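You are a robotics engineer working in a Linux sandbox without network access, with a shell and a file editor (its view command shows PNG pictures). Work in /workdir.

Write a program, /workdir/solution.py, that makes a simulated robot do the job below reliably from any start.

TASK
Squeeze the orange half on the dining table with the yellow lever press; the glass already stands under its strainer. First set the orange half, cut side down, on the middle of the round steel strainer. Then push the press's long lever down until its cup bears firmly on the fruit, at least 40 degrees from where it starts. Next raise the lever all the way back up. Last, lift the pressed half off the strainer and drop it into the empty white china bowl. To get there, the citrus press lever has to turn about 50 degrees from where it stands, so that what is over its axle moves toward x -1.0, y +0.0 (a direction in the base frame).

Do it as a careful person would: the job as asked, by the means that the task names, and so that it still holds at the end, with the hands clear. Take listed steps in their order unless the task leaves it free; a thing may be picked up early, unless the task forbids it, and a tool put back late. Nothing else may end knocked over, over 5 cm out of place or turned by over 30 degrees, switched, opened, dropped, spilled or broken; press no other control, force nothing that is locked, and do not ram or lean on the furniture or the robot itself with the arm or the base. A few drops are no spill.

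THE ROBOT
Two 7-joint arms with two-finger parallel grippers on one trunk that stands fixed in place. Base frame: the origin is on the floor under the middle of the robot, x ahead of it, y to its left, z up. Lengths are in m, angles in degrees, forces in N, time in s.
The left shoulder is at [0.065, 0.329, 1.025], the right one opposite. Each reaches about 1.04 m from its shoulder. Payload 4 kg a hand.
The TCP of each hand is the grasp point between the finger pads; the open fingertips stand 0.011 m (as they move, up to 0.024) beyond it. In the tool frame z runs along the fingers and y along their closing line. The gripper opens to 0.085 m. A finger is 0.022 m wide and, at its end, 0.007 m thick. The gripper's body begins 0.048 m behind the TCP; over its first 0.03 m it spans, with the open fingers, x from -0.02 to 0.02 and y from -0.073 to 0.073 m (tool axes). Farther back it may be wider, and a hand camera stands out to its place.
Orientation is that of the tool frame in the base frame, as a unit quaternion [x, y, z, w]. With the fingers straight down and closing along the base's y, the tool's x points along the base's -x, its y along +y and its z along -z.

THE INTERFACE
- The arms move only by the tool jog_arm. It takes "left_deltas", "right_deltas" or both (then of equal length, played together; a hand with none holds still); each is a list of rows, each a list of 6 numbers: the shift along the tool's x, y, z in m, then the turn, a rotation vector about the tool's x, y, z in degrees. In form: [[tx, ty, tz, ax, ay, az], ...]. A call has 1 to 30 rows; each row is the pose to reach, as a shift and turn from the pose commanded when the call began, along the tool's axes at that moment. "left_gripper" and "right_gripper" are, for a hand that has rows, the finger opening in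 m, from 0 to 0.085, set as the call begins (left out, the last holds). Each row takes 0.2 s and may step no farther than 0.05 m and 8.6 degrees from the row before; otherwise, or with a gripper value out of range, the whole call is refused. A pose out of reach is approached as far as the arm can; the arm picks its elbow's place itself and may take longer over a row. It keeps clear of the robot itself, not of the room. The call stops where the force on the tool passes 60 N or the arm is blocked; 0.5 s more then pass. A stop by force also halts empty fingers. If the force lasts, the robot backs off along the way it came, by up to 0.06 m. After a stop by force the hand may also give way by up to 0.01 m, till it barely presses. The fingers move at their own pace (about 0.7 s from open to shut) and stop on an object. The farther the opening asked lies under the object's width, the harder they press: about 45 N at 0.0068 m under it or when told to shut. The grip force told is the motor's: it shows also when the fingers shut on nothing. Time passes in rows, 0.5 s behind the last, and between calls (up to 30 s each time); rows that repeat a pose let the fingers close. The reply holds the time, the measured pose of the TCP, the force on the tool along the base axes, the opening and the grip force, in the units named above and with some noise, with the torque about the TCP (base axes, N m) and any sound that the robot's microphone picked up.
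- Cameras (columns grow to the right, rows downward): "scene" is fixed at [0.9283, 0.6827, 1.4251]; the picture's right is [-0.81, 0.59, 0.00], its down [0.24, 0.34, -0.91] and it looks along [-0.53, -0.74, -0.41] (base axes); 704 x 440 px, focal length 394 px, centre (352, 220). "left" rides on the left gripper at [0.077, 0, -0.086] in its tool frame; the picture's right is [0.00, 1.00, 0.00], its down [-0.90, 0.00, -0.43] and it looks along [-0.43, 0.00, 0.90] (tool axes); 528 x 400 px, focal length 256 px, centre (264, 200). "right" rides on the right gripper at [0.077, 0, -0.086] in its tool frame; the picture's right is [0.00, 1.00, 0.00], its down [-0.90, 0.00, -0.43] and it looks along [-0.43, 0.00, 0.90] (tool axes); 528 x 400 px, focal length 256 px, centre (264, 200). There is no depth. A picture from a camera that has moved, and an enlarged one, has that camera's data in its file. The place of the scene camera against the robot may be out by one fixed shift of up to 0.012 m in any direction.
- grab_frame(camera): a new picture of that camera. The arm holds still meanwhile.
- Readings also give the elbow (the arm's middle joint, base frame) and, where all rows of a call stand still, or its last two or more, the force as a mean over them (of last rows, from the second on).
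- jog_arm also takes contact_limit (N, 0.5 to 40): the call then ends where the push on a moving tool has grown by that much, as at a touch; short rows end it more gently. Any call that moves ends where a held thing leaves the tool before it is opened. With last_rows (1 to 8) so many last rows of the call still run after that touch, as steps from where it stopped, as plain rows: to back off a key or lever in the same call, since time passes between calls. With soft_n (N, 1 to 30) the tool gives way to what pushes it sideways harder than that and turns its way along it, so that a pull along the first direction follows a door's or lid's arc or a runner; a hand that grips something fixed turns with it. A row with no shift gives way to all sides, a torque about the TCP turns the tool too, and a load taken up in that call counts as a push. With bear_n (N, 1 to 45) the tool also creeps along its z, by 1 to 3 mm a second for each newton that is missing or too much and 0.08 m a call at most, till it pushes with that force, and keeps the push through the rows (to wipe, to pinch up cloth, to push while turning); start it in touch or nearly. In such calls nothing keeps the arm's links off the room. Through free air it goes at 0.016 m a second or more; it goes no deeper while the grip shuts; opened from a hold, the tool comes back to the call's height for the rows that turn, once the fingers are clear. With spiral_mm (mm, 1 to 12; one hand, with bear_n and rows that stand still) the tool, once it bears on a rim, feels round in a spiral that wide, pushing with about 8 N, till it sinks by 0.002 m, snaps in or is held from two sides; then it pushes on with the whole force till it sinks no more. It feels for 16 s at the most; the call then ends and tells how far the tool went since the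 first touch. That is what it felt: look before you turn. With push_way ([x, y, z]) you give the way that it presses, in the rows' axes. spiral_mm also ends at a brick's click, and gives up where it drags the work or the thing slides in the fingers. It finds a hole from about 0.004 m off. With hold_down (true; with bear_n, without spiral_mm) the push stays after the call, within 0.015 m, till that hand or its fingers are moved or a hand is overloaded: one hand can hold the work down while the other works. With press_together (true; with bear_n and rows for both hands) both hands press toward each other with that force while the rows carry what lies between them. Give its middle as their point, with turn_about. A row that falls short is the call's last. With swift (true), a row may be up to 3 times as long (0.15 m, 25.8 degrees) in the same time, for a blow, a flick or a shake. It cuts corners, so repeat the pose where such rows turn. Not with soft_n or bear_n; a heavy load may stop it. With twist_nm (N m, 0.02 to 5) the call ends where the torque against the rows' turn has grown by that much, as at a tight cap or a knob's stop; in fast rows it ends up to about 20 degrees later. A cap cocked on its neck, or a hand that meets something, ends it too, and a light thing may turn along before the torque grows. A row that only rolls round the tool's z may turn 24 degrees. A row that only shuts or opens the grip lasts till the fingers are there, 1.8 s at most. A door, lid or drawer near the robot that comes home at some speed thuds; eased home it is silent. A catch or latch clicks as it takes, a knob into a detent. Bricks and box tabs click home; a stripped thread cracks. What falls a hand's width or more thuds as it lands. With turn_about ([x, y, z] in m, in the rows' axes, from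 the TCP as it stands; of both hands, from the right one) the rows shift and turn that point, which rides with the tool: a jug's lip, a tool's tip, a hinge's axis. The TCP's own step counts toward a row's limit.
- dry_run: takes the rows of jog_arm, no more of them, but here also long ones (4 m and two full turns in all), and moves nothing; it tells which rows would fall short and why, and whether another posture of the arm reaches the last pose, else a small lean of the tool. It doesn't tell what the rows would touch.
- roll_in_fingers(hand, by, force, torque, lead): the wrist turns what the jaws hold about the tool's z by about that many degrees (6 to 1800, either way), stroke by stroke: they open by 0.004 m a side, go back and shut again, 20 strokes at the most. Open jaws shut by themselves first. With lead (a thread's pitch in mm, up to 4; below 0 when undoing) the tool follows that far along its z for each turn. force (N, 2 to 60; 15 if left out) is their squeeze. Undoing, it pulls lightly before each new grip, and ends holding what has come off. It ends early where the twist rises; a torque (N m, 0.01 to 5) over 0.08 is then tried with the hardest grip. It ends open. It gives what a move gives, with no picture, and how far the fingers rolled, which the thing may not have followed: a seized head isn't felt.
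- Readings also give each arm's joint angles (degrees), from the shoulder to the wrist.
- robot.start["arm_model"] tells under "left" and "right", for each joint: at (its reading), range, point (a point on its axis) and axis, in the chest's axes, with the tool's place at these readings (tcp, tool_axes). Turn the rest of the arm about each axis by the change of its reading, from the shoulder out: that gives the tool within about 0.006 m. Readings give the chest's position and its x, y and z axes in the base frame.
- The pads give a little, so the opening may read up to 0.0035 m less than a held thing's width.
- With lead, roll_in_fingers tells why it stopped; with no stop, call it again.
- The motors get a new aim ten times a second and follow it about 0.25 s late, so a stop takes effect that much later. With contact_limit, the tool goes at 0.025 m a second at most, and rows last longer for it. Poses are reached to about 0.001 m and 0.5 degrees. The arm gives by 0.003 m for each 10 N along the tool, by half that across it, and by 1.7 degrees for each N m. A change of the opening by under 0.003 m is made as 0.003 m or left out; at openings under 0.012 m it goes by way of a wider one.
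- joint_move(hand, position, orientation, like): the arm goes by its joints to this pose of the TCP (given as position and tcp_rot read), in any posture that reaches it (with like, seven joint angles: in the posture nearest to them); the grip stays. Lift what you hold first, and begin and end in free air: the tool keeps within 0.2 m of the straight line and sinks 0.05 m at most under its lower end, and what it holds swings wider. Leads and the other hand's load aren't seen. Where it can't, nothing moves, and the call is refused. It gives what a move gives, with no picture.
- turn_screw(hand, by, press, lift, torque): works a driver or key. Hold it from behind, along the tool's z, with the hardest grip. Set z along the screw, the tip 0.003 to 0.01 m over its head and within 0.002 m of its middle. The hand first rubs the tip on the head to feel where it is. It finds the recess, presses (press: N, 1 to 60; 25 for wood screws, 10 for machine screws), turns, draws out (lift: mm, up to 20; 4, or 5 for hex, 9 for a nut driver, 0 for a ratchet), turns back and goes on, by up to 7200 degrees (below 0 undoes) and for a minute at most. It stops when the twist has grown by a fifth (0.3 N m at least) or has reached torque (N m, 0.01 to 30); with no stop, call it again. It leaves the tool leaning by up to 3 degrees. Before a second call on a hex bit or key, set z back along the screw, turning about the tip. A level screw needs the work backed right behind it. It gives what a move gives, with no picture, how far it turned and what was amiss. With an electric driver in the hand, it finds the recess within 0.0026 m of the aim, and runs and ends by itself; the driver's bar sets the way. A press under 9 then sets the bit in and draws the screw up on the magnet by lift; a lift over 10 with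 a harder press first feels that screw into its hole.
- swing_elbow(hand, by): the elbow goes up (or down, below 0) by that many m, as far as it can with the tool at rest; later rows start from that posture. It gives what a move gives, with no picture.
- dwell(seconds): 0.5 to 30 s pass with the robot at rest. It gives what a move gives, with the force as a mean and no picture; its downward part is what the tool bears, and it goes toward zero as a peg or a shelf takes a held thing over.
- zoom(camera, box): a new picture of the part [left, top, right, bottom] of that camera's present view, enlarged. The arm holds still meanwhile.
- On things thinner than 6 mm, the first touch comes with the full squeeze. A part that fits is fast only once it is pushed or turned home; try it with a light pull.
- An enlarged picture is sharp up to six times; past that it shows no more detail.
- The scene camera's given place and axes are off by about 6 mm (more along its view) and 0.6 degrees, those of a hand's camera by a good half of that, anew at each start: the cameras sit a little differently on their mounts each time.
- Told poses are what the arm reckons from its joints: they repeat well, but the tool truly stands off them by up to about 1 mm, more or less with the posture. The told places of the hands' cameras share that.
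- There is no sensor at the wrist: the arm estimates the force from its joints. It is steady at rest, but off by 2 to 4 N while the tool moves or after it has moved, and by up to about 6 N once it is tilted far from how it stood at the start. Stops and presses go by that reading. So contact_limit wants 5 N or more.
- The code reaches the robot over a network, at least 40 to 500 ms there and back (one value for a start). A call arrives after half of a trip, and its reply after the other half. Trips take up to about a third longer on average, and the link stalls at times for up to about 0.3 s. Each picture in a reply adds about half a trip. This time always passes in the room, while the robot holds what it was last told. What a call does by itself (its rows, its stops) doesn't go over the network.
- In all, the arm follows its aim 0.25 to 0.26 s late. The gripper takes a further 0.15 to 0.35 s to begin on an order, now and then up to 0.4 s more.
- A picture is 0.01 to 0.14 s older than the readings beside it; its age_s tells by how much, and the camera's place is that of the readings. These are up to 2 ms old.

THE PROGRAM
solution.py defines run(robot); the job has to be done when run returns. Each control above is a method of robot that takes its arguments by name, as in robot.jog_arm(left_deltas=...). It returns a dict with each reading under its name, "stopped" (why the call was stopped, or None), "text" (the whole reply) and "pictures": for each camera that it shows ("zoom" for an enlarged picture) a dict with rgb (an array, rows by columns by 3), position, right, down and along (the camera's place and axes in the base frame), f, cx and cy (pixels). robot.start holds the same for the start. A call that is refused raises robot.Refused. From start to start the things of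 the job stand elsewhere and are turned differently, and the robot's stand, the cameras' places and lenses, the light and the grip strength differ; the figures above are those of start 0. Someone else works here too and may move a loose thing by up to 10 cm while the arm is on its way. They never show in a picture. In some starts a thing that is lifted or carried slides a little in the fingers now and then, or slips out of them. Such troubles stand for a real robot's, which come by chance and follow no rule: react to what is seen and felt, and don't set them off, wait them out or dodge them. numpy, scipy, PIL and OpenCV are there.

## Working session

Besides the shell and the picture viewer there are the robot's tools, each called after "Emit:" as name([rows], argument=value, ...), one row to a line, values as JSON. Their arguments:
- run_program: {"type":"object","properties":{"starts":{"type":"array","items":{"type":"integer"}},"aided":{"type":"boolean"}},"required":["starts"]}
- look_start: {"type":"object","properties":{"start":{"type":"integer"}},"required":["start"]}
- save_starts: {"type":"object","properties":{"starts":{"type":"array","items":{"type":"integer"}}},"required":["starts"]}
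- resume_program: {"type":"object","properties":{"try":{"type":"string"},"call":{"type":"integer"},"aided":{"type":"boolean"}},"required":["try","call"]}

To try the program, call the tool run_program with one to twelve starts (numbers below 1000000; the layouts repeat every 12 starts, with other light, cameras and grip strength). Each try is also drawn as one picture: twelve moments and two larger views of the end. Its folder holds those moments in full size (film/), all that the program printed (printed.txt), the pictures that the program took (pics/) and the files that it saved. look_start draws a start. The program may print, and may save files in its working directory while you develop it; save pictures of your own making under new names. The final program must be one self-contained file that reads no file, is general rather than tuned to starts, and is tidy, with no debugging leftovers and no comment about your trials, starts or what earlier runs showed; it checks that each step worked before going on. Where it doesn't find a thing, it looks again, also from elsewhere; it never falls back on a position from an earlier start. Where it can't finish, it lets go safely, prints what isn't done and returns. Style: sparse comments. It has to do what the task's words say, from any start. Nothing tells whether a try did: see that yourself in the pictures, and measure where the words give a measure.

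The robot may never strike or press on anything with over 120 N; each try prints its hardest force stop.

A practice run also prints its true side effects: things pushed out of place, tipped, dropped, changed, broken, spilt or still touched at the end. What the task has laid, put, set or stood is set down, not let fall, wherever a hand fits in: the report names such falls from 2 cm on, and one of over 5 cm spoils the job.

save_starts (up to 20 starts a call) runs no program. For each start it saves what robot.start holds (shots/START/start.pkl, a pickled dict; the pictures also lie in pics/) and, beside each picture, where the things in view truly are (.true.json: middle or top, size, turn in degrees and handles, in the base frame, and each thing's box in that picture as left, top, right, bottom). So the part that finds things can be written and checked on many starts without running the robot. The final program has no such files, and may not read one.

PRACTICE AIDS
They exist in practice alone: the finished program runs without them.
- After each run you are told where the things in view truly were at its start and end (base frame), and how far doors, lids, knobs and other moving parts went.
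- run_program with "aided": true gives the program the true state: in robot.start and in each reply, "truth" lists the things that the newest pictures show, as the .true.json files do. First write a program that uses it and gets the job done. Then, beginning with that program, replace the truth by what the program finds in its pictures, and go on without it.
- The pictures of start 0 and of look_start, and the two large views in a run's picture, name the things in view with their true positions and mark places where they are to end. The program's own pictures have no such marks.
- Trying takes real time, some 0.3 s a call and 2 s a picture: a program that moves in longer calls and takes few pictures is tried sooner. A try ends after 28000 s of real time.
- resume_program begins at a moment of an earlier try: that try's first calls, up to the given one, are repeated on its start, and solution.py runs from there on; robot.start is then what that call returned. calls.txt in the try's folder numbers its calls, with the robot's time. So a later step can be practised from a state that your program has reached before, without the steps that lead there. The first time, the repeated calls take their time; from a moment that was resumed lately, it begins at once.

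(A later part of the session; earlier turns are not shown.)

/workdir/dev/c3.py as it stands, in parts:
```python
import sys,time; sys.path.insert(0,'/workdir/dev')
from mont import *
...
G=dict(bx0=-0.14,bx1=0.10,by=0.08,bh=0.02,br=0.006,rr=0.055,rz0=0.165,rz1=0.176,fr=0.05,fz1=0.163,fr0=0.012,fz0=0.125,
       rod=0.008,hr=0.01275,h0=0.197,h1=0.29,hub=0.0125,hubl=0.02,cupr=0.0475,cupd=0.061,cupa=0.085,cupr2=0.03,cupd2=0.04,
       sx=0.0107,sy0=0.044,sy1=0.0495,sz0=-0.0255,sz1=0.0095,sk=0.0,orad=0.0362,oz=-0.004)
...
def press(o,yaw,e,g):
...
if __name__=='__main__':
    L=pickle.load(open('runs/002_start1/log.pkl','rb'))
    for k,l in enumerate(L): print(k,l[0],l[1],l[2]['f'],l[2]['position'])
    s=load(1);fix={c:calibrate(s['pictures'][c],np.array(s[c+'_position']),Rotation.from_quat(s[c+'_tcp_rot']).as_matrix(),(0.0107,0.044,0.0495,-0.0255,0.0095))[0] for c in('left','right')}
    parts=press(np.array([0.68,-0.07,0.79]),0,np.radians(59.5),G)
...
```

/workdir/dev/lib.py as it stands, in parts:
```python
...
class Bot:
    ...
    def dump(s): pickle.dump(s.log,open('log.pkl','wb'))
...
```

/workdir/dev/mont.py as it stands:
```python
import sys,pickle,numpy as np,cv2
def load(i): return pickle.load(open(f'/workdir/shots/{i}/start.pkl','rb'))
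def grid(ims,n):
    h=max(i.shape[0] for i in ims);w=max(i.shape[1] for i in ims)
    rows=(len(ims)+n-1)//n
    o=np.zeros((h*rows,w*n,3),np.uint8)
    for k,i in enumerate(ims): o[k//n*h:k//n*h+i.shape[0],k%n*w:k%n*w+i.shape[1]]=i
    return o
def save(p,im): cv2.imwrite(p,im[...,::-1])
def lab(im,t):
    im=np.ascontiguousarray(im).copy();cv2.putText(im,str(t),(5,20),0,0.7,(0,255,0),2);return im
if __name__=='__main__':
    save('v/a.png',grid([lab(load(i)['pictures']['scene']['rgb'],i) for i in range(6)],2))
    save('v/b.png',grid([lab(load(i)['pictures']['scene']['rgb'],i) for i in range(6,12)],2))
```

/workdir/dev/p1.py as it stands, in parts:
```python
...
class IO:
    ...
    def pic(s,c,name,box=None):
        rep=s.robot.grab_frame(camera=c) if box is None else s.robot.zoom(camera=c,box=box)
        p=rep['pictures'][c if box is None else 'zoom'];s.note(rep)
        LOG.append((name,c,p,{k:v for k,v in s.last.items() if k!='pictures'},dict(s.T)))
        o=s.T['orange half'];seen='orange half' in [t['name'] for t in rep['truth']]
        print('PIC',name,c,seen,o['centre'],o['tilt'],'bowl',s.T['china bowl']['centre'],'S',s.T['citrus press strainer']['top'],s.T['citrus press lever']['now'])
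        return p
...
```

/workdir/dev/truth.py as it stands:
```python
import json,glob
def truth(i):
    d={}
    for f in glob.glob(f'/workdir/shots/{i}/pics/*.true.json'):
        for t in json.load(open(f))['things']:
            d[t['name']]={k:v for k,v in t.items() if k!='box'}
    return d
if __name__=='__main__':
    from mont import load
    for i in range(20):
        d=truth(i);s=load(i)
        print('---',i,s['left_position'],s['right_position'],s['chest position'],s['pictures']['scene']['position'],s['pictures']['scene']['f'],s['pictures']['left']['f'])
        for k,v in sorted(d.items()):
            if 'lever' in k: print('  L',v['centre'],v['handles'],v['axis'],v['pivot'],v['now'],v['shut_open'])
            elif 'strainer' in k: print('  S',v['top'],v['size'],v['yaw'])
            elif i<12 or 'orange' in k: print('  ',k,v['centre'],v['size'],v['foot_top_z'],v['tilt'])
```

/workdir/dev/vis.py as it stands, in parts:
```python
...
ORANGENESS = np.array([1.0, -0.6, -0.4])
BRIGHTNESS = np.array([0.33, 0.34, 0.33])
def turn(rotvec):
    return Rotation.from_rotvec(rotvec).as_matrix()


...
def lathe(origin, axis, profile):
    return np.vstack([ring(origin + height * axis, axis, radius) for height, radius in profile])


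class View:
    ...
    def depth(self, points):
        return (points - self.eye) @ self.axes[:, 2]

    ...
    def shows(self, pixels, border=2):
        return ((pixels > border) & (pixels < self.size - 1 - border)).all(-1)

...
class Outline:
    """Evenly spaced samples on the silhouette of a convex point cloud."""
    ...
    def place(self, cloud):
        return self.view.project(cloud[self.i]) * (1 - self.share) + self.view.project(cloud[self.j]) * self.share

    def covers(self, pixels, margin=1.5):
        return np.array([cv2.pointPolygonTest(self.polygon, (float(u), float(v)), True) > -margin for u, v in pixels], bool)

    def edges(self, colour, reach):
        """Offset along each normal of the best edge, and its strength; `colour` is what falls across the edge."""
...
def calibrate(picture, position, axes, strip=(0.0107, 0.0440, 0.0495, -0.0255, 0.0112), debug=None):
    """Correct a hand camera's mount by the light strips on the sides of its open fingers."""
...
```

View /workdir/v/a.png

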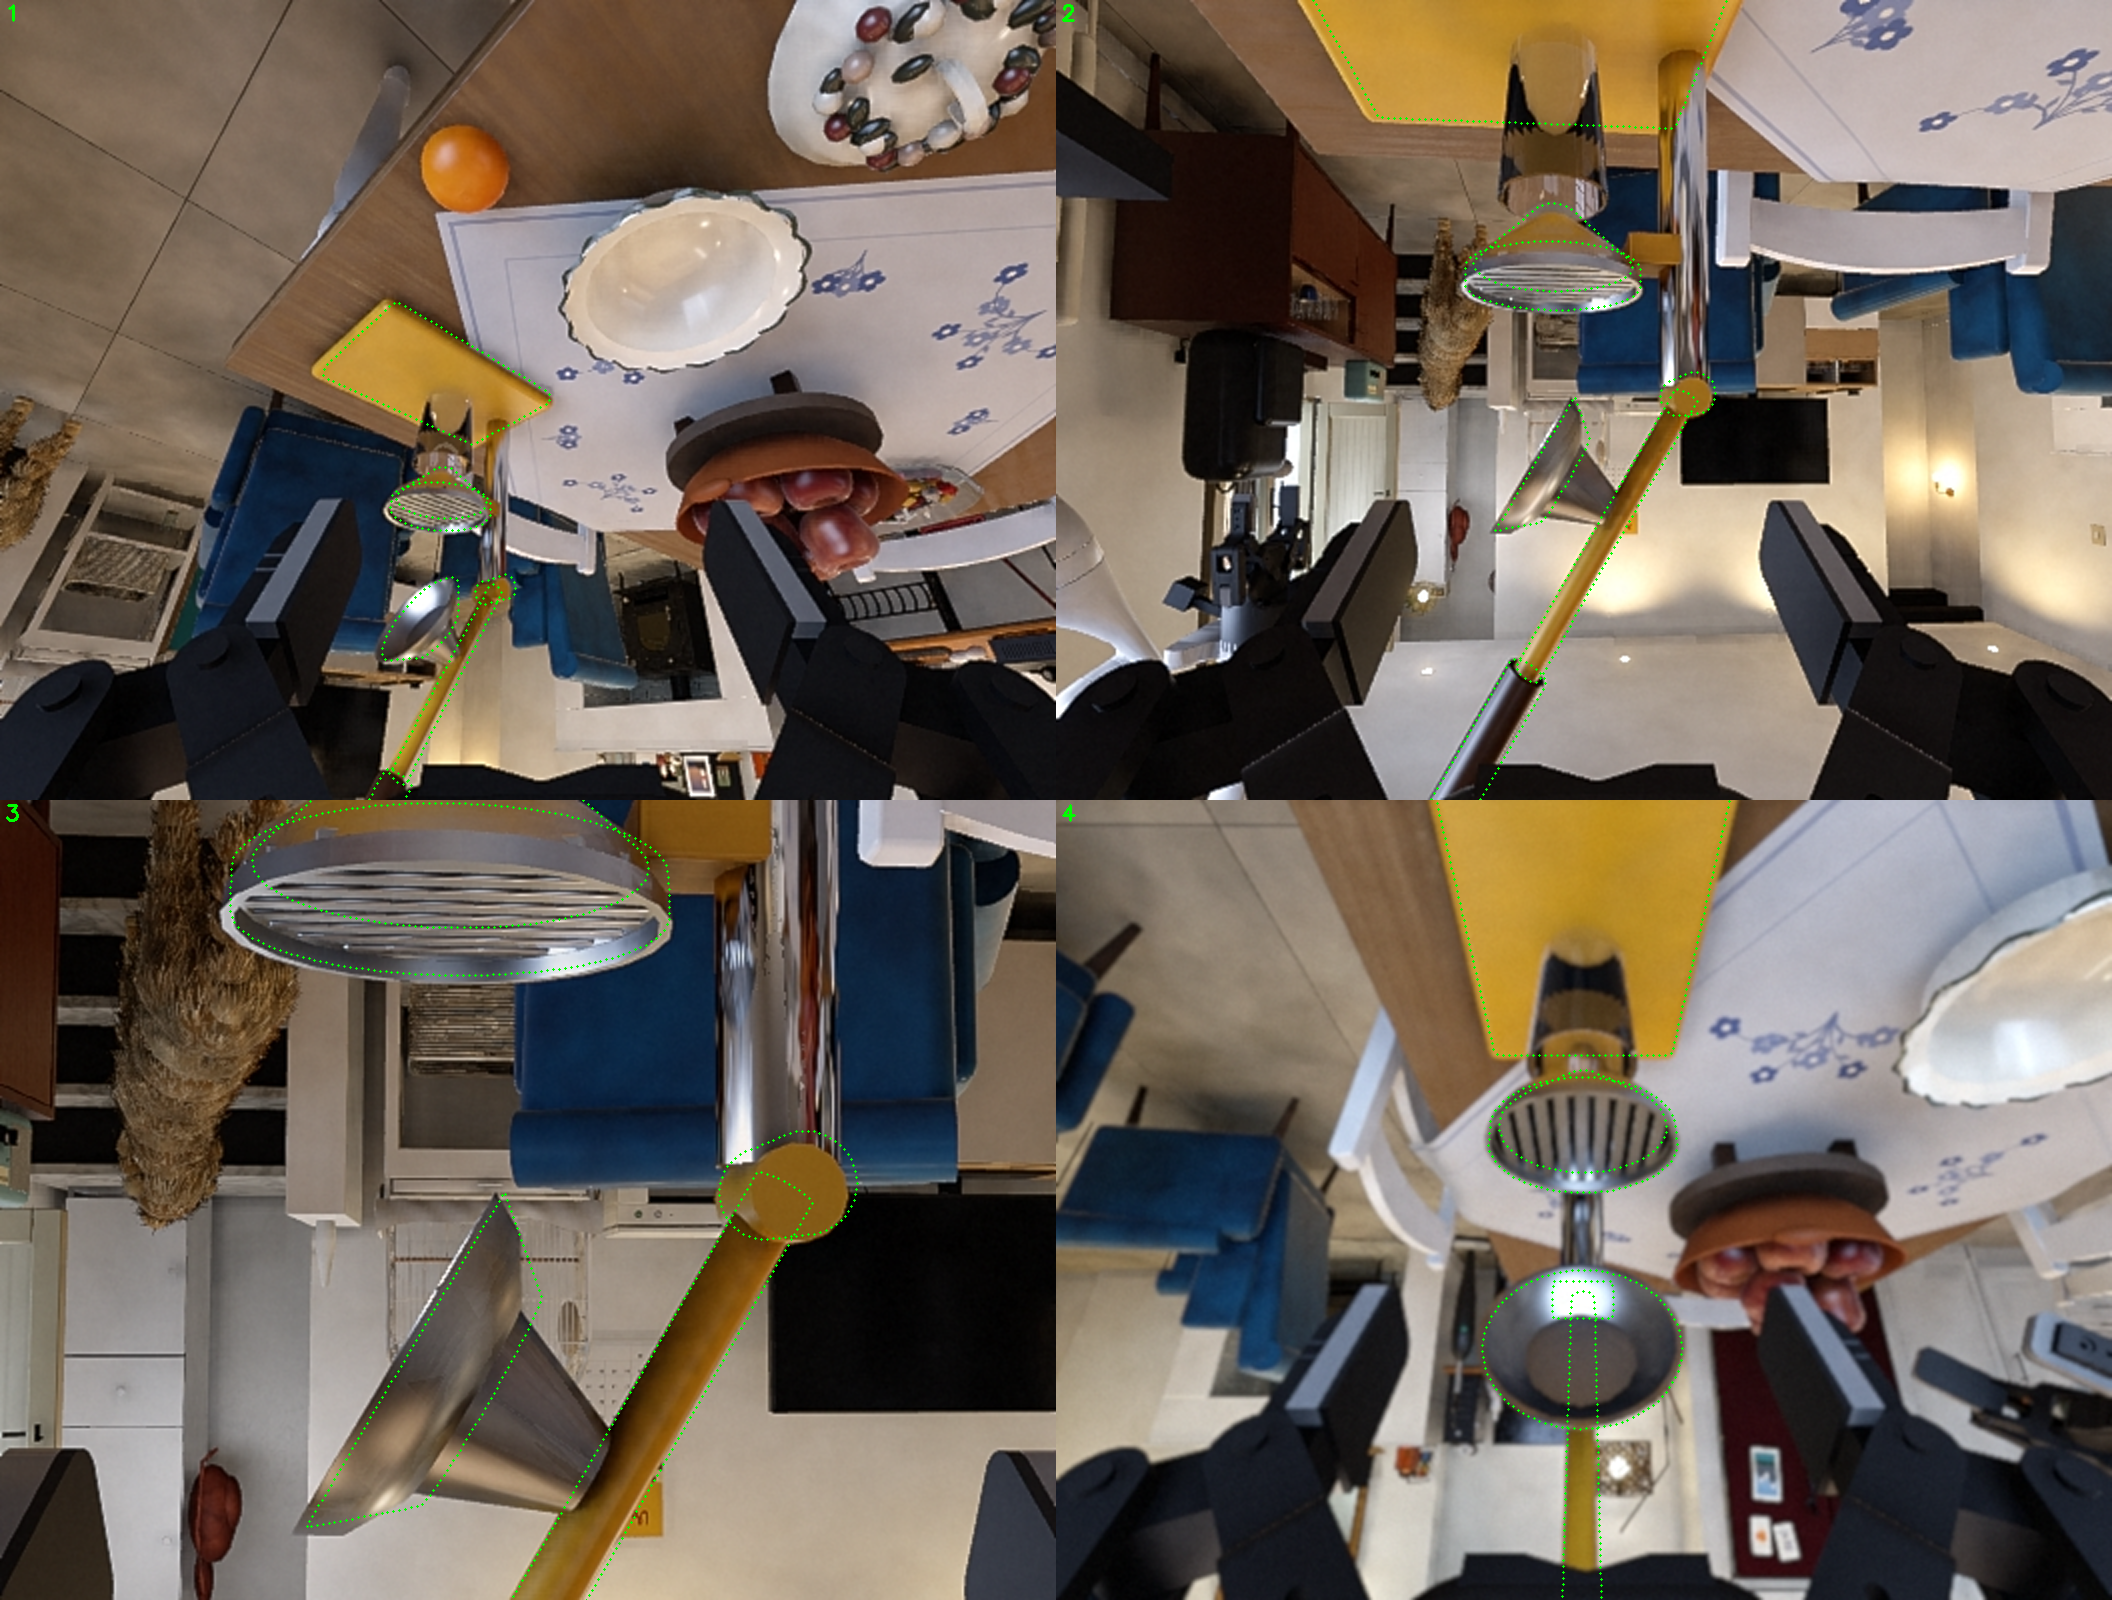

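```bash
cd /workdir; python - <<'E'
import sys; sys.path.insert(0,'dev')
from mont import *
import pickle
ims=[]
L=pickle.load(open('runs/004_start0/log.pkl','rb'))
ims+=[lab(L[k][2]['rgb'],L[k][0]) for k in (30,33,34,35)]
for st in (1,2):
    L=pickle.load(open(f'runs/009_start{st}/log.pkl','rb'))
    for k,l in enumerate(L):
        o=l[4].get('orange half')
        if o and o['tilt']>20: print(st,k,l[0],l[1],o)
    ims+=[lab(l[2]['rgb'][:400,:528],l[0]) for l in L if l[4].get('orange half',{'tilt':0})['tilt']>20 and l[1]=='left'][:4]
save('v/a.png',grid(ims[:12],4))
E
cut -c1-250 runs/009_start2/printed.txt | sed -n 14,75p
```

```text
1 13 placed left {'name': 'orange half', 'centre': [0.566, -0.09, 0.828], 'size': [0.072, 0.072, 0.032], 'yaw': 1.0, 'tilt': 143, 'foot_top_z': [0.788, 0.868]}
1 14 placed right {'name': 'orange half', 'centre': [0.566, -0.09, 0.828], 'size': [0.072, 0.072, 0.032], 'yaw': 1.0, 'tilt': 143, 'foot_top_z': [0.788, 0.868]}
1 15 lever pre right {'name': 'orange half', 'centre': [0.566, -0.09, 0.828], 'size': [0.072, 0.072, 0.032], 'yaw': 1.0, 'tilt': 143, 'foot_top_z': [0.788, 0.868]}
1 16 pressed scene {'name': 'orange half', 'centre': [0.566, -0.09, 0.828], 'size': [0.072, 0.072, 0.032], 'yaw': 1.0, 'tilt': 143, 'foot_top_z': [0.788, 0.868]}
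1 17 raised right {'name': 'orange half', 'centre': [0.572, -0.088, 0.828], 'size': [0.072, 0.072, 0.032], 'yaw': 0.0, 'tilt': 143, 'foot_top_z': [0.788, 0.868]}
1 18 watch2 right {'name': 'orange half', 'centre': [0.572, -0.088, 0.828], 'size': [0.072, 0.072, 0.032], 'yaw': 0.0, 'tilt': 143, 'foot_top_z': [0.788, 0.868]}
1 19 again left {'name': 'orange half', 'centre': [0.572, -0.088, 0.828], 'size': [0.072, 0.072, 0.032], 'yaw': 0.0, 'tilt': 143, 'foot_top_z': [0.788, 0.868]}
1 20 near2 left {'name': 'orange half', 'centre': [0.572, -0.088, 0.828], 'size': [0.072, 0.072, 0.032], 'yaw': 0.0, 'tilt': 143, 'foot_top_z': [0.788, 0.868]}
1 21 closed left {'name': 'orange half', 'centre': [0.572, -0.088, 0.828], 'size': [0.072, 0.072, 0.032], 'yaw': 0.0, 'tilt': 143, 'foot_top_z': [0.788, 0.868]}
1 22 lifted left {'name': 'orange half', 'centre': [0.572, -0.088, 0.828], 'size': [0.072, 0.072, 0.032], 'yaw': 0.0, 'tilt': 143, 'foot_top_z': [0.788, 0.868]}
1 23 lost2 scene {'name': 'orange half', 'centre': [0.572, -0.088, 0.828], 'size': [0.072, 0.072, 0.032], 'yaw': 0.0, 'tilt': 143, 'foot_top_z': [0.788, 0.868]}
2 21 placed left {'name': 'orange half', 'centre': [0.545, -0.073, 0.825], 'size': [0.072, 0.072, 0.032], 'yaw': 143.0, 'tilt': 156, 'foot_top_z': [0.792, 0.858]}
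2 22 placed right {'name': 'orange half', 'centre': [0.545, -0.073, 0.825], 'size': [0.072, 0.072, 0.032], 'yaw': 143.0, 'tilt': 156, 'foot_top_z': [0.792, 0.858]}
2 23 lever pre right {'name': 'orange half', 'centre': [0.545, -0.073, 0.825], 'size': [0.072, 0.072, 0.032], 'yaw': 143.0, 'tilt': 156, 'foot_top_z': [0.792, 0.858]}
2 24 pressed scene {'name': 'orange half', 'centre': [0.545, -0.073, 0.825], 'size': [0.072, 0.072, 0.032], 'yaw': 143.0, 'tilt': 156, 'foot_top_z': [0.792, 0.858]}
l t 19.9 [0.5   0.115 0.813] err [-0.1  0.3  0.1] 0.3 F [-1.   0.9 -2. ] w 0.0655 12.5 q [ -91.  -74. -101.  132. -130.   42. -113.]   []
PIC closed left True [0.505, 0.115, 0.806] 1 bowl [0.699, 0.239, 0.829] S [0.68, -0.07, 0.96] 0.5
l t 21.9 [0.5   0.115 0.853] err [-0.2 -0.6 -0. ] 0.3 F [-0.8  1.6 -2.9] w 0.0655 12.8 q [ -89.  -66.  -98.  132. -122.   38. -114.]   []
PIC lifted left True [0.506, 0.114, 0.846] 1 bowl [0.699, 0.239, 0.829] S [0.68, -0.07, 0.96] 0.5
l t 24.1 [0.54  0.115 1.033] err [-0.8 -0.6  0.6] 0.4 F [0.7 0.5 0.9] w 0.0593 0.1 q [ -86.  -49.  -79.  114.  -72.   41. -147.] stopped in row 7 (left hand): the held thing left the tool; the commanded pose is now the measured one  ['heard']
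PIC front left True [0.545, 0.139, 0.806] 1 bowl [0.699, 0.239, 0.829] S [0.68, -0.07, 0.96] 0.5
PIC front right True [0.545, 0.139, 0.806] 1 bowl [0.699, 0.239, 0.829] S [0.68, -0.07, 0.96] 0.5
PIC lost scene True [0.545, 0.139, 0.806] 1 bowl [0.699, 0.239, 0.829] S [0.68, -0.07, 0.96] 0.5
l t 28.8 [0.45  0.114 1.05 ] err [ 0.1  0.1 -0.3] 0.3 F [0.3 0.9 0.4] w 0.0853 0.1 q [ -86.  -76.  -44.  122.  -80.   82. -141.]   []
PIC lost left True [0.545, 0.139, 0.806] 1 bowl [0.699, 0.239, 0.829] S [0.68, -0.07, 0.96] 0.5
l t 31.1 [0.51  0.139 0.923] err [ 0.2  0.  -0.1] 0.3 F [-0.8 -0.5  1.4] w 0.0853 0.0 q [-102.  -78.  -64.  116.  -87.   84. -137.]   []
PIC pre left True [0.545, 0.139, 0.806] 1 bowl [0.699, 0.239, 0.829] S [0.68, -0.07, 0.96] 0.5
l t 33.1 [0.504 0.139 0.848] err [-0.1  0.1  0.4] 0.2 F [1.  0.7 0.6] w 0.0853 0.0 q [ -94.  -96.  -72.  134. -115.   75. -132.]   []
PIC near left True [0.545, 0.139, 0.806] 1 bowl [0.699, 0.239, 0.829] S [0.68, -0.07, 0.96] 0.5
l t 35.0 [0.54  0.139 0.816] err [0.3 0.8 0.1] 0.2 F [ 0.9 -0.2 -0.3] w 0.0853 0.1 q [ -98. -100.  -77.  129. -122.   74. -134.]   []
l t 37.2 [0.54  0.139 0.798] err [-0.1 -0.1  7.1] 0.4 F [0.8 0.3 1.1] w 0.0853 0.2 q [ -98. -101.  -78.  130. -124.   73. -134.] stopped in row 7 (left hand): the force on the tool changed by as much as was asked; the commanded pose now lies on the r
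l t 38.4 [0.54  0.139 0.813] err [-0.4  0.  -0.4] 0.4 F [ 0.6  0.3 -1.4] w 0.0853 0.1 q [ -98. -100.  -77.  130. -123.   73. -134.]   []
l t 40.6 [0.54  0.139 0.813] err [ 0.2  0.9 -0.1] 0.3 F [ 0.   0.2 -0.6] w 0.0663 14.8 q [ -98. -100.  -77.  129. -122.   73. -133.]   []
PIC closed left True [0.546, 0.14, 0.806] 0 bowl [0.699, 0.239, 0.829] S [0.68, -0.07, 0.96] 0.5
l t 42.5 [0.54  0.139 0.853] err [0.3 0.6 0.2] 0.3 F [ 0.5  0.6 -3.5] w 0.066 14.3 q [ -99.  -94.  -72.  129. -116.   74. -132.]   []
PIC lifted left True [0.546, 0.14, 0.847] 0 bowl [0.699, 0.239, 0.829] S [0.68, -0.07, 0.96] 0.5
l t 45.5 [0.54  0.139 1.033] err [ 0.   0.4 -0. ] 0.2 F [-0.9  0.5 -1.2] w 0.0647 12.4 q [ -99.  -74.  -55.  116.  -90.   79. -136.]   []
l t 48.6 [ 0.555 -0.07   1.033] err [-0.5  0.4 -1. ] 0.7 F [-1.2  2.  -1.3] w 0.0647 13.2 q [ -96.  -87.  -48.   88.  -92.   86. -175.]   []
PIC front left True [0.562, -0.068, 1.022] 3 bowl [0.699, 0.239, 0.829] S [0.68, -0.07, 0.96] 0.5
PIC front right True [0.562, -0.068, 1.022] 3 bowl [0.699, 0.239, 0.829] S [0.68, -0.07, 0.96] 0.5
l t 50.4 [ 0.636 -0.072  1.025] err [-81.8   2.7   7.7] 0.6 F [-1.4  1.7 -1.1] w 0.0647 12.6 q [ -96.  -87.  -48.   88.  -92.   86. -175.]   []
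l t 52.6 [ 0.672 -0.072  0.99 ] err [-81.7   2.4   7.5] 0.6 F [-0.6  0.9 -0.9] w 0.0647 12.5 q [ -97.  -86.  -57.   86.  -92.   77. -175.]   []
PIC over left True [0.598, -0.068, 0.987] 3 bowl [0.699, 0.239, 0.829] S [0.68, -0.07, 0.96] 0.5
l t 55.8 [ 0.672 -0.072  0.97 ] err [-81.8   2.8   8. ] 0.6 F [-1.4  0.3  0.9] w 0.0585 0.2 q [ -96.  -88.  -59.   88.  -93.   75. -175.] stopped in row 11 (left hand): the held thing left the tool; the commanded pose is now the measured one  ['heard
l t 58.0 [ 0.591 -0.069  0.978] err [-0.1  0.1  0. ] 0.0 F [-1.3  0.2  0.8] w 0.0796 0.1 q [ -96.  -88.  -59.   88.  -93.   75. -175.]   []
l t 60.0 [ 0.547 -0.069  1.02 ] err [-0.2  0.1 -0.2] 0.0 F [-0.1  0.8  0.3] w 0.0796 0.0 q [ -91.  -84.  -55.   90.  -88.   78. -175.]   []
l t 61.0 [ 0.535 -0.07   1.073] err [  9.6   1.1 -43.9] 9.2 F [ 0.2  0.  -0.1] w 0.0796 0.0 q [ -94.  -85.  -50.   88.  -90.   86. -175.]   []
PIC placed left True [0.545, -0.073, 0.825] 156 bowl [0.699, 0.239, 0.829] S [0.68, -0.07, 0.96] 0.5
PIC placed right True [0.545, -0.073, 0.825] 156 bowl [0.699, 0.239, 0.829] S [0.68, -0.07, 0.96] 0.5
l t 64.1 [0.492 0.027 0.973] err [ 27.4   1.5 -49.3] 9.1 F [-0.8 -0.7  0.7] w 0.0 18.1 q [-104.  -86.  -62.  118. -111.  101. -102.]   []
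l t 66.1 [ 0.557 -0.028  0.845] err [41.8  3.4 -9.4] 9.9 F [-21.9  12.7  41.1] w 0.0 18.2 q [-107.  -93.  -76.  105. -125.   86. -110.]   []
l t 67.5 [ 0.557 -0.028  0.827] err [43.1  3.2  8.7] 9.8 F [-2.1  1.2  3.2] w 0.0 19.0 q [-107.  -93.  -76.  105. -125.   86. -110.] stopped in row 3 (left hand): the force on the tool changed by as much as was asked; the commanded pose now lies on t
l t 69.1 [ 0.599 -0.024  0.827] err [ 0.6 -0.4  8.4] 10.4 F [-7.4  2.4 14.6] w 0.0 18.5 q [-107.  -93.  -76.  106. -126.   86. -109.]   []
l t 70.5 [ 0.597 -0.023  0.822] err [ 2.6 -0.9 13.6] 10.9 F [-4.6  2.5 21.8] w 0.0 18.6 q [-106.  -93.  -76.  106. -126.   85. -109.]   []
l t 71.7 [ 0.596 -0.022  0.819] err [ 3.9 -1.5 16.5] 11.1 F [-6.   2.2 26. ] w 0.0 18.7 q [-106.  -93.  -76.  106. -127.   85. -108.]   []
r t 77.4 [ 0.617 -0.186  1.284] err [-0.9 -0.1  0.2] 0.4 F [ 3.6 -0.8  0.2] w 0.0853 0.1 q [ -41.   70. -118.   61.   25.   70.   78.]   []
PIC lever pre right True [0.545, -0.073, 0.825] 156 bowl [0.699, 0.239, 0.829] S [0.68, -0.07, 0.96] 0.6
r t 79.8 [ 0.633 -0.07   1.257] err [-1.1  0.1  0.4] 0.3 F [ 4.   0.3 -0.2] w 0.0853 0.1 q [ -32.   70. -113.   66.   29.   57.   76.]   []
r t 82.6 [ 0.633 -0.07   1.257] err [-1.4  0.   0.5] 0.3 F [ 2.2 -0.3 -0.8] w 0.0255 23.9 q [ -32.   70. -113.   67.   29.   57.   76.]   []
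r t 86.0 [ 0.552 -0.07   1.182] err [6.  0.3 9.5] 1.2 F [14.6  5.8 15.1] w 0.0265 23.9 q [ -44.   78. -114.   99.   43.   33.   84.]   []
   ANG 22.5 push 20.9 [-4.1  0.9 26. ] [ 0.5997 -0.024   0.8352]
r t 89.3 [ 0.509 -0.07   1.078] err [ 1.6  0.3 11.1] 1.1 F [ 7.4  2.3 18.1] w 0.0265 23.8 q [ -49.   91. -104.  118.   63.   15.  100.]   []
   ANG 47.5 push 19.3 [-3.7  0.6 25.5] [ 0.5997 -0.0241  0.8352]
r t 90.7 [ 0.508 -0.07   1.069] err [ 1.   0.2 10.8] 0.8 F [ 6.7  3.6 17.1] w 0.0265 24.1 q [ -49.   92. -102.  119.   65.   14.  102.]   []
   ANG 49.6 push 18.0 [-3.2  0.5 25.3] [ 0.5997 -0.0241  0.8352]
r t 91.9 [ 0.506 -0.07   1.06 ] err [ 0.5  0.1 10.7] 0.9 F [ 4.7  3.4 17.8] w 0.0265 23.6 q [ -49.   94. -102.  120.   67.   14.  104.]   []
   ANG 51.6 push 18.3 [-3.6  1.  25.5] [ 0.5997 -0.0241  0.8352]
r t 93.2 [ 0.506 -0.07   1.051] err [ 0.1  0.2 10.5] 0.9 F [ 2.8 -0.4 18.2] w 0.0265 23.7 q [ -49.   96. -101.  120.   68.   13.  106.]   []
   ANG 53.7 push 18.4 [-3.8  1.1 25.6] [ 0.5997 -0.0241  0.8352]
r t 94.4 [ 0.505 -0.07   1.042] err [-0.4  0.1 10.6] 0.9 F [ 3.3  1.8 18.4] w 0.0265 23.8 q [ -49.   98. -101.  120.   70.   14.  109.]   []
   ANG 55.7 push 18.6 [-3.4  1.1 25.3] [ 0.5997 -0.0241  0.8352]
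r t 95.5 [ 0.505 -0.07   1.033] err [-0.6  0.3 10.4] 0.9 F [ 0.3  1.6 17.5] w 0.0265 23.3 q [ -50.  100. -100.  121.   71.   13.  111.]   []
   ANG 57.7 push 17.5 [-3.3  1.  25.2] [ 0.5997 -0.0241  0.8352]
r t 96.8 [ 0.505 -0.07   1.024] err [-1.2  0.3  9.8] 0.8 F [ 1.1  1.8 17.5] w 0.0265 24.1 q [-50. 102. -99. 121.  73.  14. 114.]   []
   ANG 59.8 push 17.5 [-3.3  1.2 25.1] [ 0.5997 -0.0241  0.8352]
r t 97.9 [ 0.506 -0.07   1.015] err [-1.1  0.4 17.4] 1.1 F [ 0.   3.7 30.4] w 0.0268 23.5 q [ -49.  104. -100.  121.   73.   15.  117.]   []
   ANG 60.2 push 30.4 [-2.9  0.5 25. ] [ 0.5997 -0.0241  0.8352]
```

View /workdir/v/a.png

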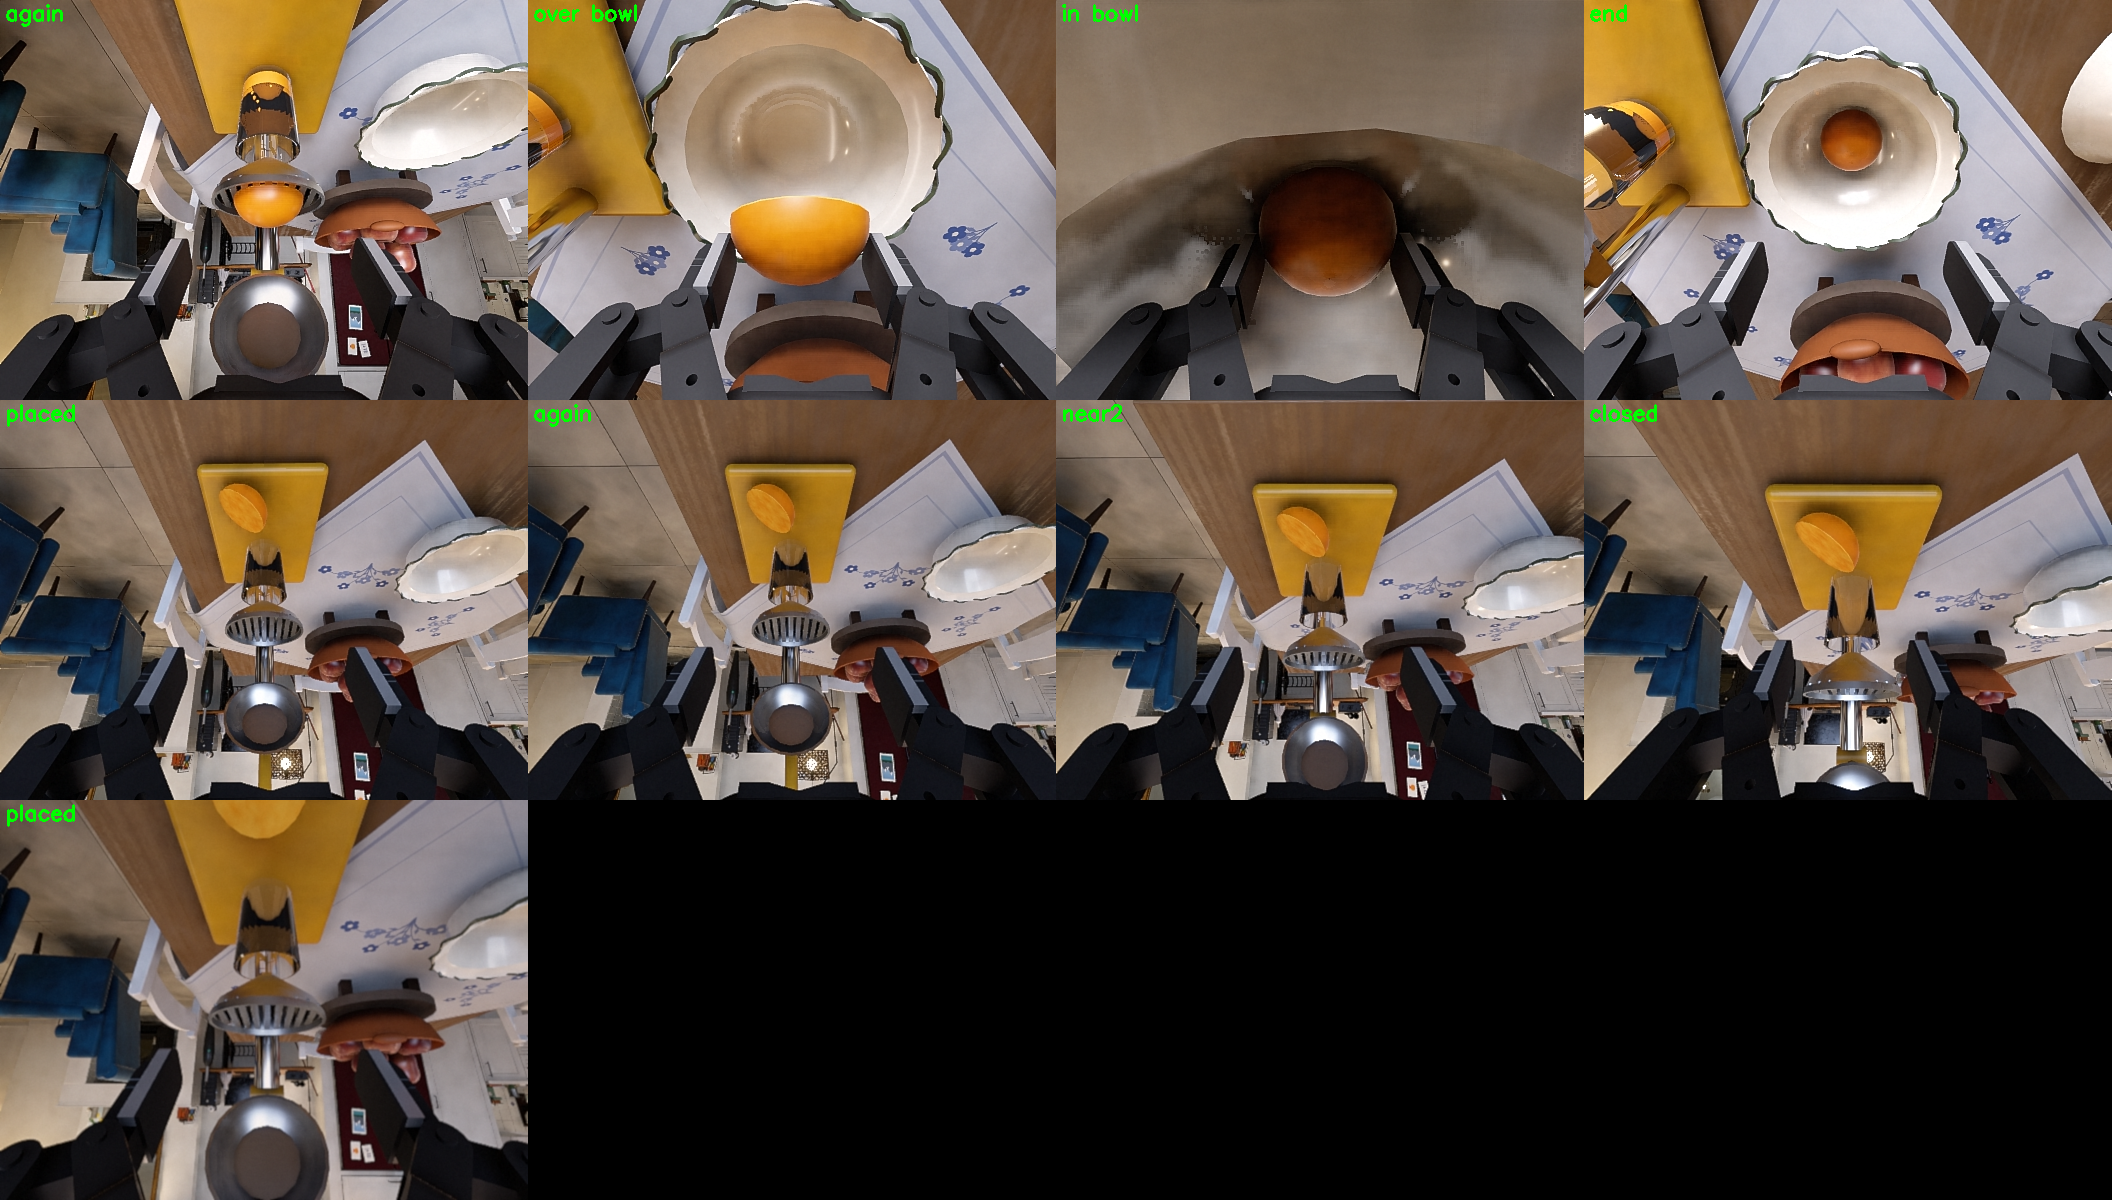

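```bash
cd /workdir; cat > dev/bundle.py <<'E'
import sys,time,copy,glob; sys.path.insert(0,'/workdir/dev')
from mont import *
from vis import *
from c3 import G,press,overlay
from truth import truth
np.set_printoptions(precision=2,suppress=True,linewidth=150)
G.update(rz0=0.170,rz1=0.177,rr=0.056,by=0.081,bx0=-0.141,bx1=0.101,hub=0.012,cupr2=0.027,cupd2=0.042,fz0=0.128,fr=0.053,fz1=0.165,oh=0.032,oe=0.0362)
def dome(c,g):
    a=np.linspace(np.arcsin(-g['oz']/g['orad']),np.pi/2-0.05,12)
    return lathe(c,Z,list(zip((g['oz']+g['orad']*np.sin(a))*g['oh']/(g['oz']+g['orad']),g['orad']*np.cos(a))))
def scene(d,g):
    parts=press(d['o'],0,d['e'],g)
    if d['orange'] is not None: parts.append((dome(d['orange'],g),ORANGENESS))
    if d['strip']:
        v=d['v0'];P,R=d['strip']
        for s in(-1,1): parts.append((P+np.array([[g['sx'],s*(y+g['sk']*(z>0)),z] for y in(g['sy0'],g['sy1']) for z in(g['sz0'],g['sz1'])])@R.T,BRIGHTNESS))
    return parts
D=[];fix={}
def add(key,p,s,T,strip):
    c=key[1];o=T['orange half'];S=T['citrus press strainer']['top']
    if abs(S[0]-0.68)>1e-4: return
    D.append(dict(key=key,p=p,v0=View(p),o=np.array(S)-[0,0,0.17],e=np.radians(60-T['citrus press lever']['now']),
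      orange=np.array(o['centre'])*[1,1,0]+[0,0,0.79] if o['tilt']<1 and abs(o['centre'][2]-0.806)<0.0011 else None,
      strip=(np.array(s[c+'_position']),Rotation.from_quat(s[c+'_tcp_rot']).as_matrix()) if strip else None))
for i in range(20):
    s=load(i)
    for c in('left','right'):
        fix[i,c]=calibrate(s['pictures'][c],np.array(s[c+'_position']),Rotation.from_quat(s[c+'_tcp_rot']).as_matrix(),(0.0107,0.044,0.0495,-0.0255,0.0095))[0]
        T=truth(i)
        if 'citrus press lever' in T: add((i,c),s['pictures'][c],s,T,True)
for f in sorted(glob.glob('runs/009_start*/log.pkl'))+sorted(glob.glob('runs/01[1-9]_start*/log.pkl')):
    i=int(f.split('start')[1].split('/')[0])
    if i>=20: continue
    for n,c,p,s,T in pickle.load(open(f,'rb')):
        if c!='scene' and n in('survey','watch','pre','near','lever pre','front') and T['orange half']['tilt']<20: add((i,c),p,s,T,False)
L=pickle.load(open('runs/002_start1/log.pkl','rb'))
for l in L[1:]: add((1,l[1]),l[2],l[3],truth(1),False)
print(len(D))
names=[k for k in G if k not in('oe',)];keys=sorted(fix);ng=len(names)
G0=dict(G);sp=np.array([0.0023,0.0023,0.0046,0.004,0.004,0.004])
def moved(v,p,fx):
    v=copy.copy(v);axes=np.array([p[k] for k in("right","down","along")]).T
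    v.eye=np.array(p['position'])+axes@fx[:3];v.axes=axes@turn(fx[3:]);return v
for reach in(5,4,3,2,2,2):
    rows=[]
    for d in D:
        v=moved(d['v0'],d['p'],fix[d['key']]);parts=scene(d,G)
        O={k:Outline(v,c) for k,(c,_) in enumerate(parts) if v.depth(c).min()>0.02}
        M=[]
        for k,o in O.items():
            free=v.shows(o.pixels)
            if not free.any(): continue
            if parts[k][1] is not BRIGHTNESS:
              for o2 in O.values():
                if o2 is not o: free&=~o2.covers(o.pixels)
            off,st=o.edges(parts[k][1],reach);M.append((k,o,off,free*np.clip((st-8)/25,0,1)))
        def res(parts,v):
            out=[]
            for k,o,off,w in M:
                o.view=v;out.append(((o.place(parts[k][0])-o.pixels)*o.normals).sum(1)-off)
            return np.concatenate(out)
        r=res(parts,v);w=np.concatenate([m[3] for m in M]);kk=np.concatenate([np.full(len(m[3]),m[0]) for m in M])
        Jg=np.array([(res(scene(d,{**G,n:G[n]+1e-5}),v)-r)*1e5*0.002 for n in names]).T
        Jf=np.array([(res(parts,moved(v,d['p'],fix[d['key']]+e*sp*0.01))-r)*100 for e in np.eye(6)]).T
        ok=w>0;rows.append((keys.index(d['key']),r[ok],w[ok],Jg[ok],Jf[ok],kk[ok]))
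    x=np.zeros(ng+6*len(keys));x0=np.r_[[(G[n]-G0[n])/0.002 for n in names],np.concatenate([fix[k]/sp for k in keys])]
    for sc in np.geomspace(reach,0.6,6):
        H=np.eye(len(x));b=x0.copy();E=[]
        for ki,r,w,Jg,Jf,kk in rows:
            idx=np.r_[np.arange(ng),ng+6*ki+np.arange(6)];J=np.c_[Jg,Jf];e=r+J@x[idx];ww=w/(1+(e/sc)**2)
            H[np.ix_(idx,idx)]+=J.T*ww@J;b[idx]+=J.T*ww@r;E.append(np.c_[kk,e,w])
        x=-np.linalg.solve(H,b)
    for n,dx in zip(names,x): G[n]+=dx*0.002
    for k,dx in zip(keys,x[ng:].reshape(-1,6)): fix[k]=fix[k]+dx*sp
    E=np.vstack(E);print(reach,[(int(k),int((E[:,0]==k).sum()),round(float(np.median(abs(E[E[:,0]==k,1]))),2)) for k in np.unique(E[:,0])])
print({k:round(float(v),4) for k,v in G.items()})
F=np.array([fix[k] for k in keys]);print(F[::2].mean(0)*1000,F[1::2].mean(0)*1000,F.std(0)*1000)
for k in keys:
    if k[0] in(1,2,3,9): print(k,fix[k]*1000)
pickle.dump((G,fix),open('dev/bundle.pkl','wb'))
E
time python dev/bundle.py
```

```text
83
5 [(0, 3503, 0.3), (1, 827, 0.79), (2, 359, 0.52), (3, 670, 0.46), (4, 250, 0.47), (5, 191, 0.51), (6, 711, 0.56), (7, 1949, 0.25), (8, 1627, 0.1), (9, 1670, 0.12)]
4 [(0, 4803, 0.2), (1, 804, 0.6), (2, 426, 0.49), (3, 685, 0.43), (4, 266, 0.45), (5, 210, 0.42), (6, 784, 0.46), (7, 2159, 0.22), (8, 1631, 0.1), (9, 1682, 0.1)]
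3 [(0, 4371, 0.21), (1, 750, 0.55), (2, 375, 0.45), (3, 600, 0.41), (4, 242, 0.38), (5, 183, 0.4), (6, 709, 0.39), (7, 2001, 0.19), (8, 1587, 0.09), (9, 1624, 0.09)]
2 [(0, 3118, 0.19), (1, 590, 0.46), (2, 286, 0.43), (3, 462, 0.28), (4, 215, 0.29), (5, 133, 0.24), (6, 602, 0.32), (7, 1731, 0.16), (8, 1510, 0.09), (9, 1551, 0.09)]
2 [(0, 3627, 0.19), (1, 589, 0.47), (2, 284, 0.43), (3, 456, 0.23), (4, 208, 0.27), (5, 129, 0.24), (6, 596, 0.34), (7, 1738, 0.16), (8, 1519, 0.09), (9, 1544, 0.09)]
2 [(0, 3039, 0.19), (1, 589, 0.47), (2, 287, 0.39), (3, 462, 0.27), (4, 195, 0.26), (5, 120, 0.2), (6, 614, 0.32), (7, 1687, 0.15), (8, 1508, 0.08), (9, 1536, 0.09)]
{'bx0': -0.1513, 'bx1': 0.1094, 'by': 0.0848, 'bh': 0.0209, 'br': 0.0103, 'rr': 0.0564, 'rz0': 0.1695, 'rz1': 0.1766, 'fr': 0.0553, 'fz1': 0.1627, 'fr0': 0.0107, 'fz0': 0.1284, 'rod': 0.0072, 'hr': 0.0126, 'h0': 0.1958, 'h1': 0.2911, 'hub': 0.0111, 'hubl': 0.0192, 'cupr': 0.0488, 'cupd': 0.0622, 'cupa': 0.0848, 'cupr2': 0.0293, 'cupd2': 0.0425, 'sx': 0.0128, 'sy0': 0.0431, 'sy1': 0.0483, 'sz0': -0.0277, 'sz1': 0.0058, 'sk': -0.0001, 'orad': 0.0359, 'oz': -0.002, 'oh': 0.0322, 'oe': 0.0362}
[-0.43  0.26 -0.18 -0.15  1.65 -0.23] [-0.37 -0.87 -0.18 -1.77  0.66  0.63] [1.98 2.39 4.06 3.47 4.15 3.27]
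(1, 'left') [-2.05 -1.89 -4.06  5.25  8.53 -6.75]
(1, 'right') [-1.06 -1.75 -2.02 -6.68  4.22 -1.47]
(2, 'left') [-1.48 -1.1   7.34  0.2  -1.19 -1.57]
(2, 'right') [ -0.    -2.45  -2.69 -12.27   0.59   1.11]
(3, 'left') [-2.09  0.84 -3.64 -0.43  0.29 -5.1 ]
(3, 'right') [ 3.48 -0.18 -1.32 -0.75 -1.16  3.23]
(9, 'left') [-2.78  0.78  6.69 -4.28 10.79  1.79]
(9, 'right') [-2.48 -4.07 -1.98  5.25 -2.4  -1.79]
real	0m27.909s
user	0m27.173s
sys	0m0.542s
```

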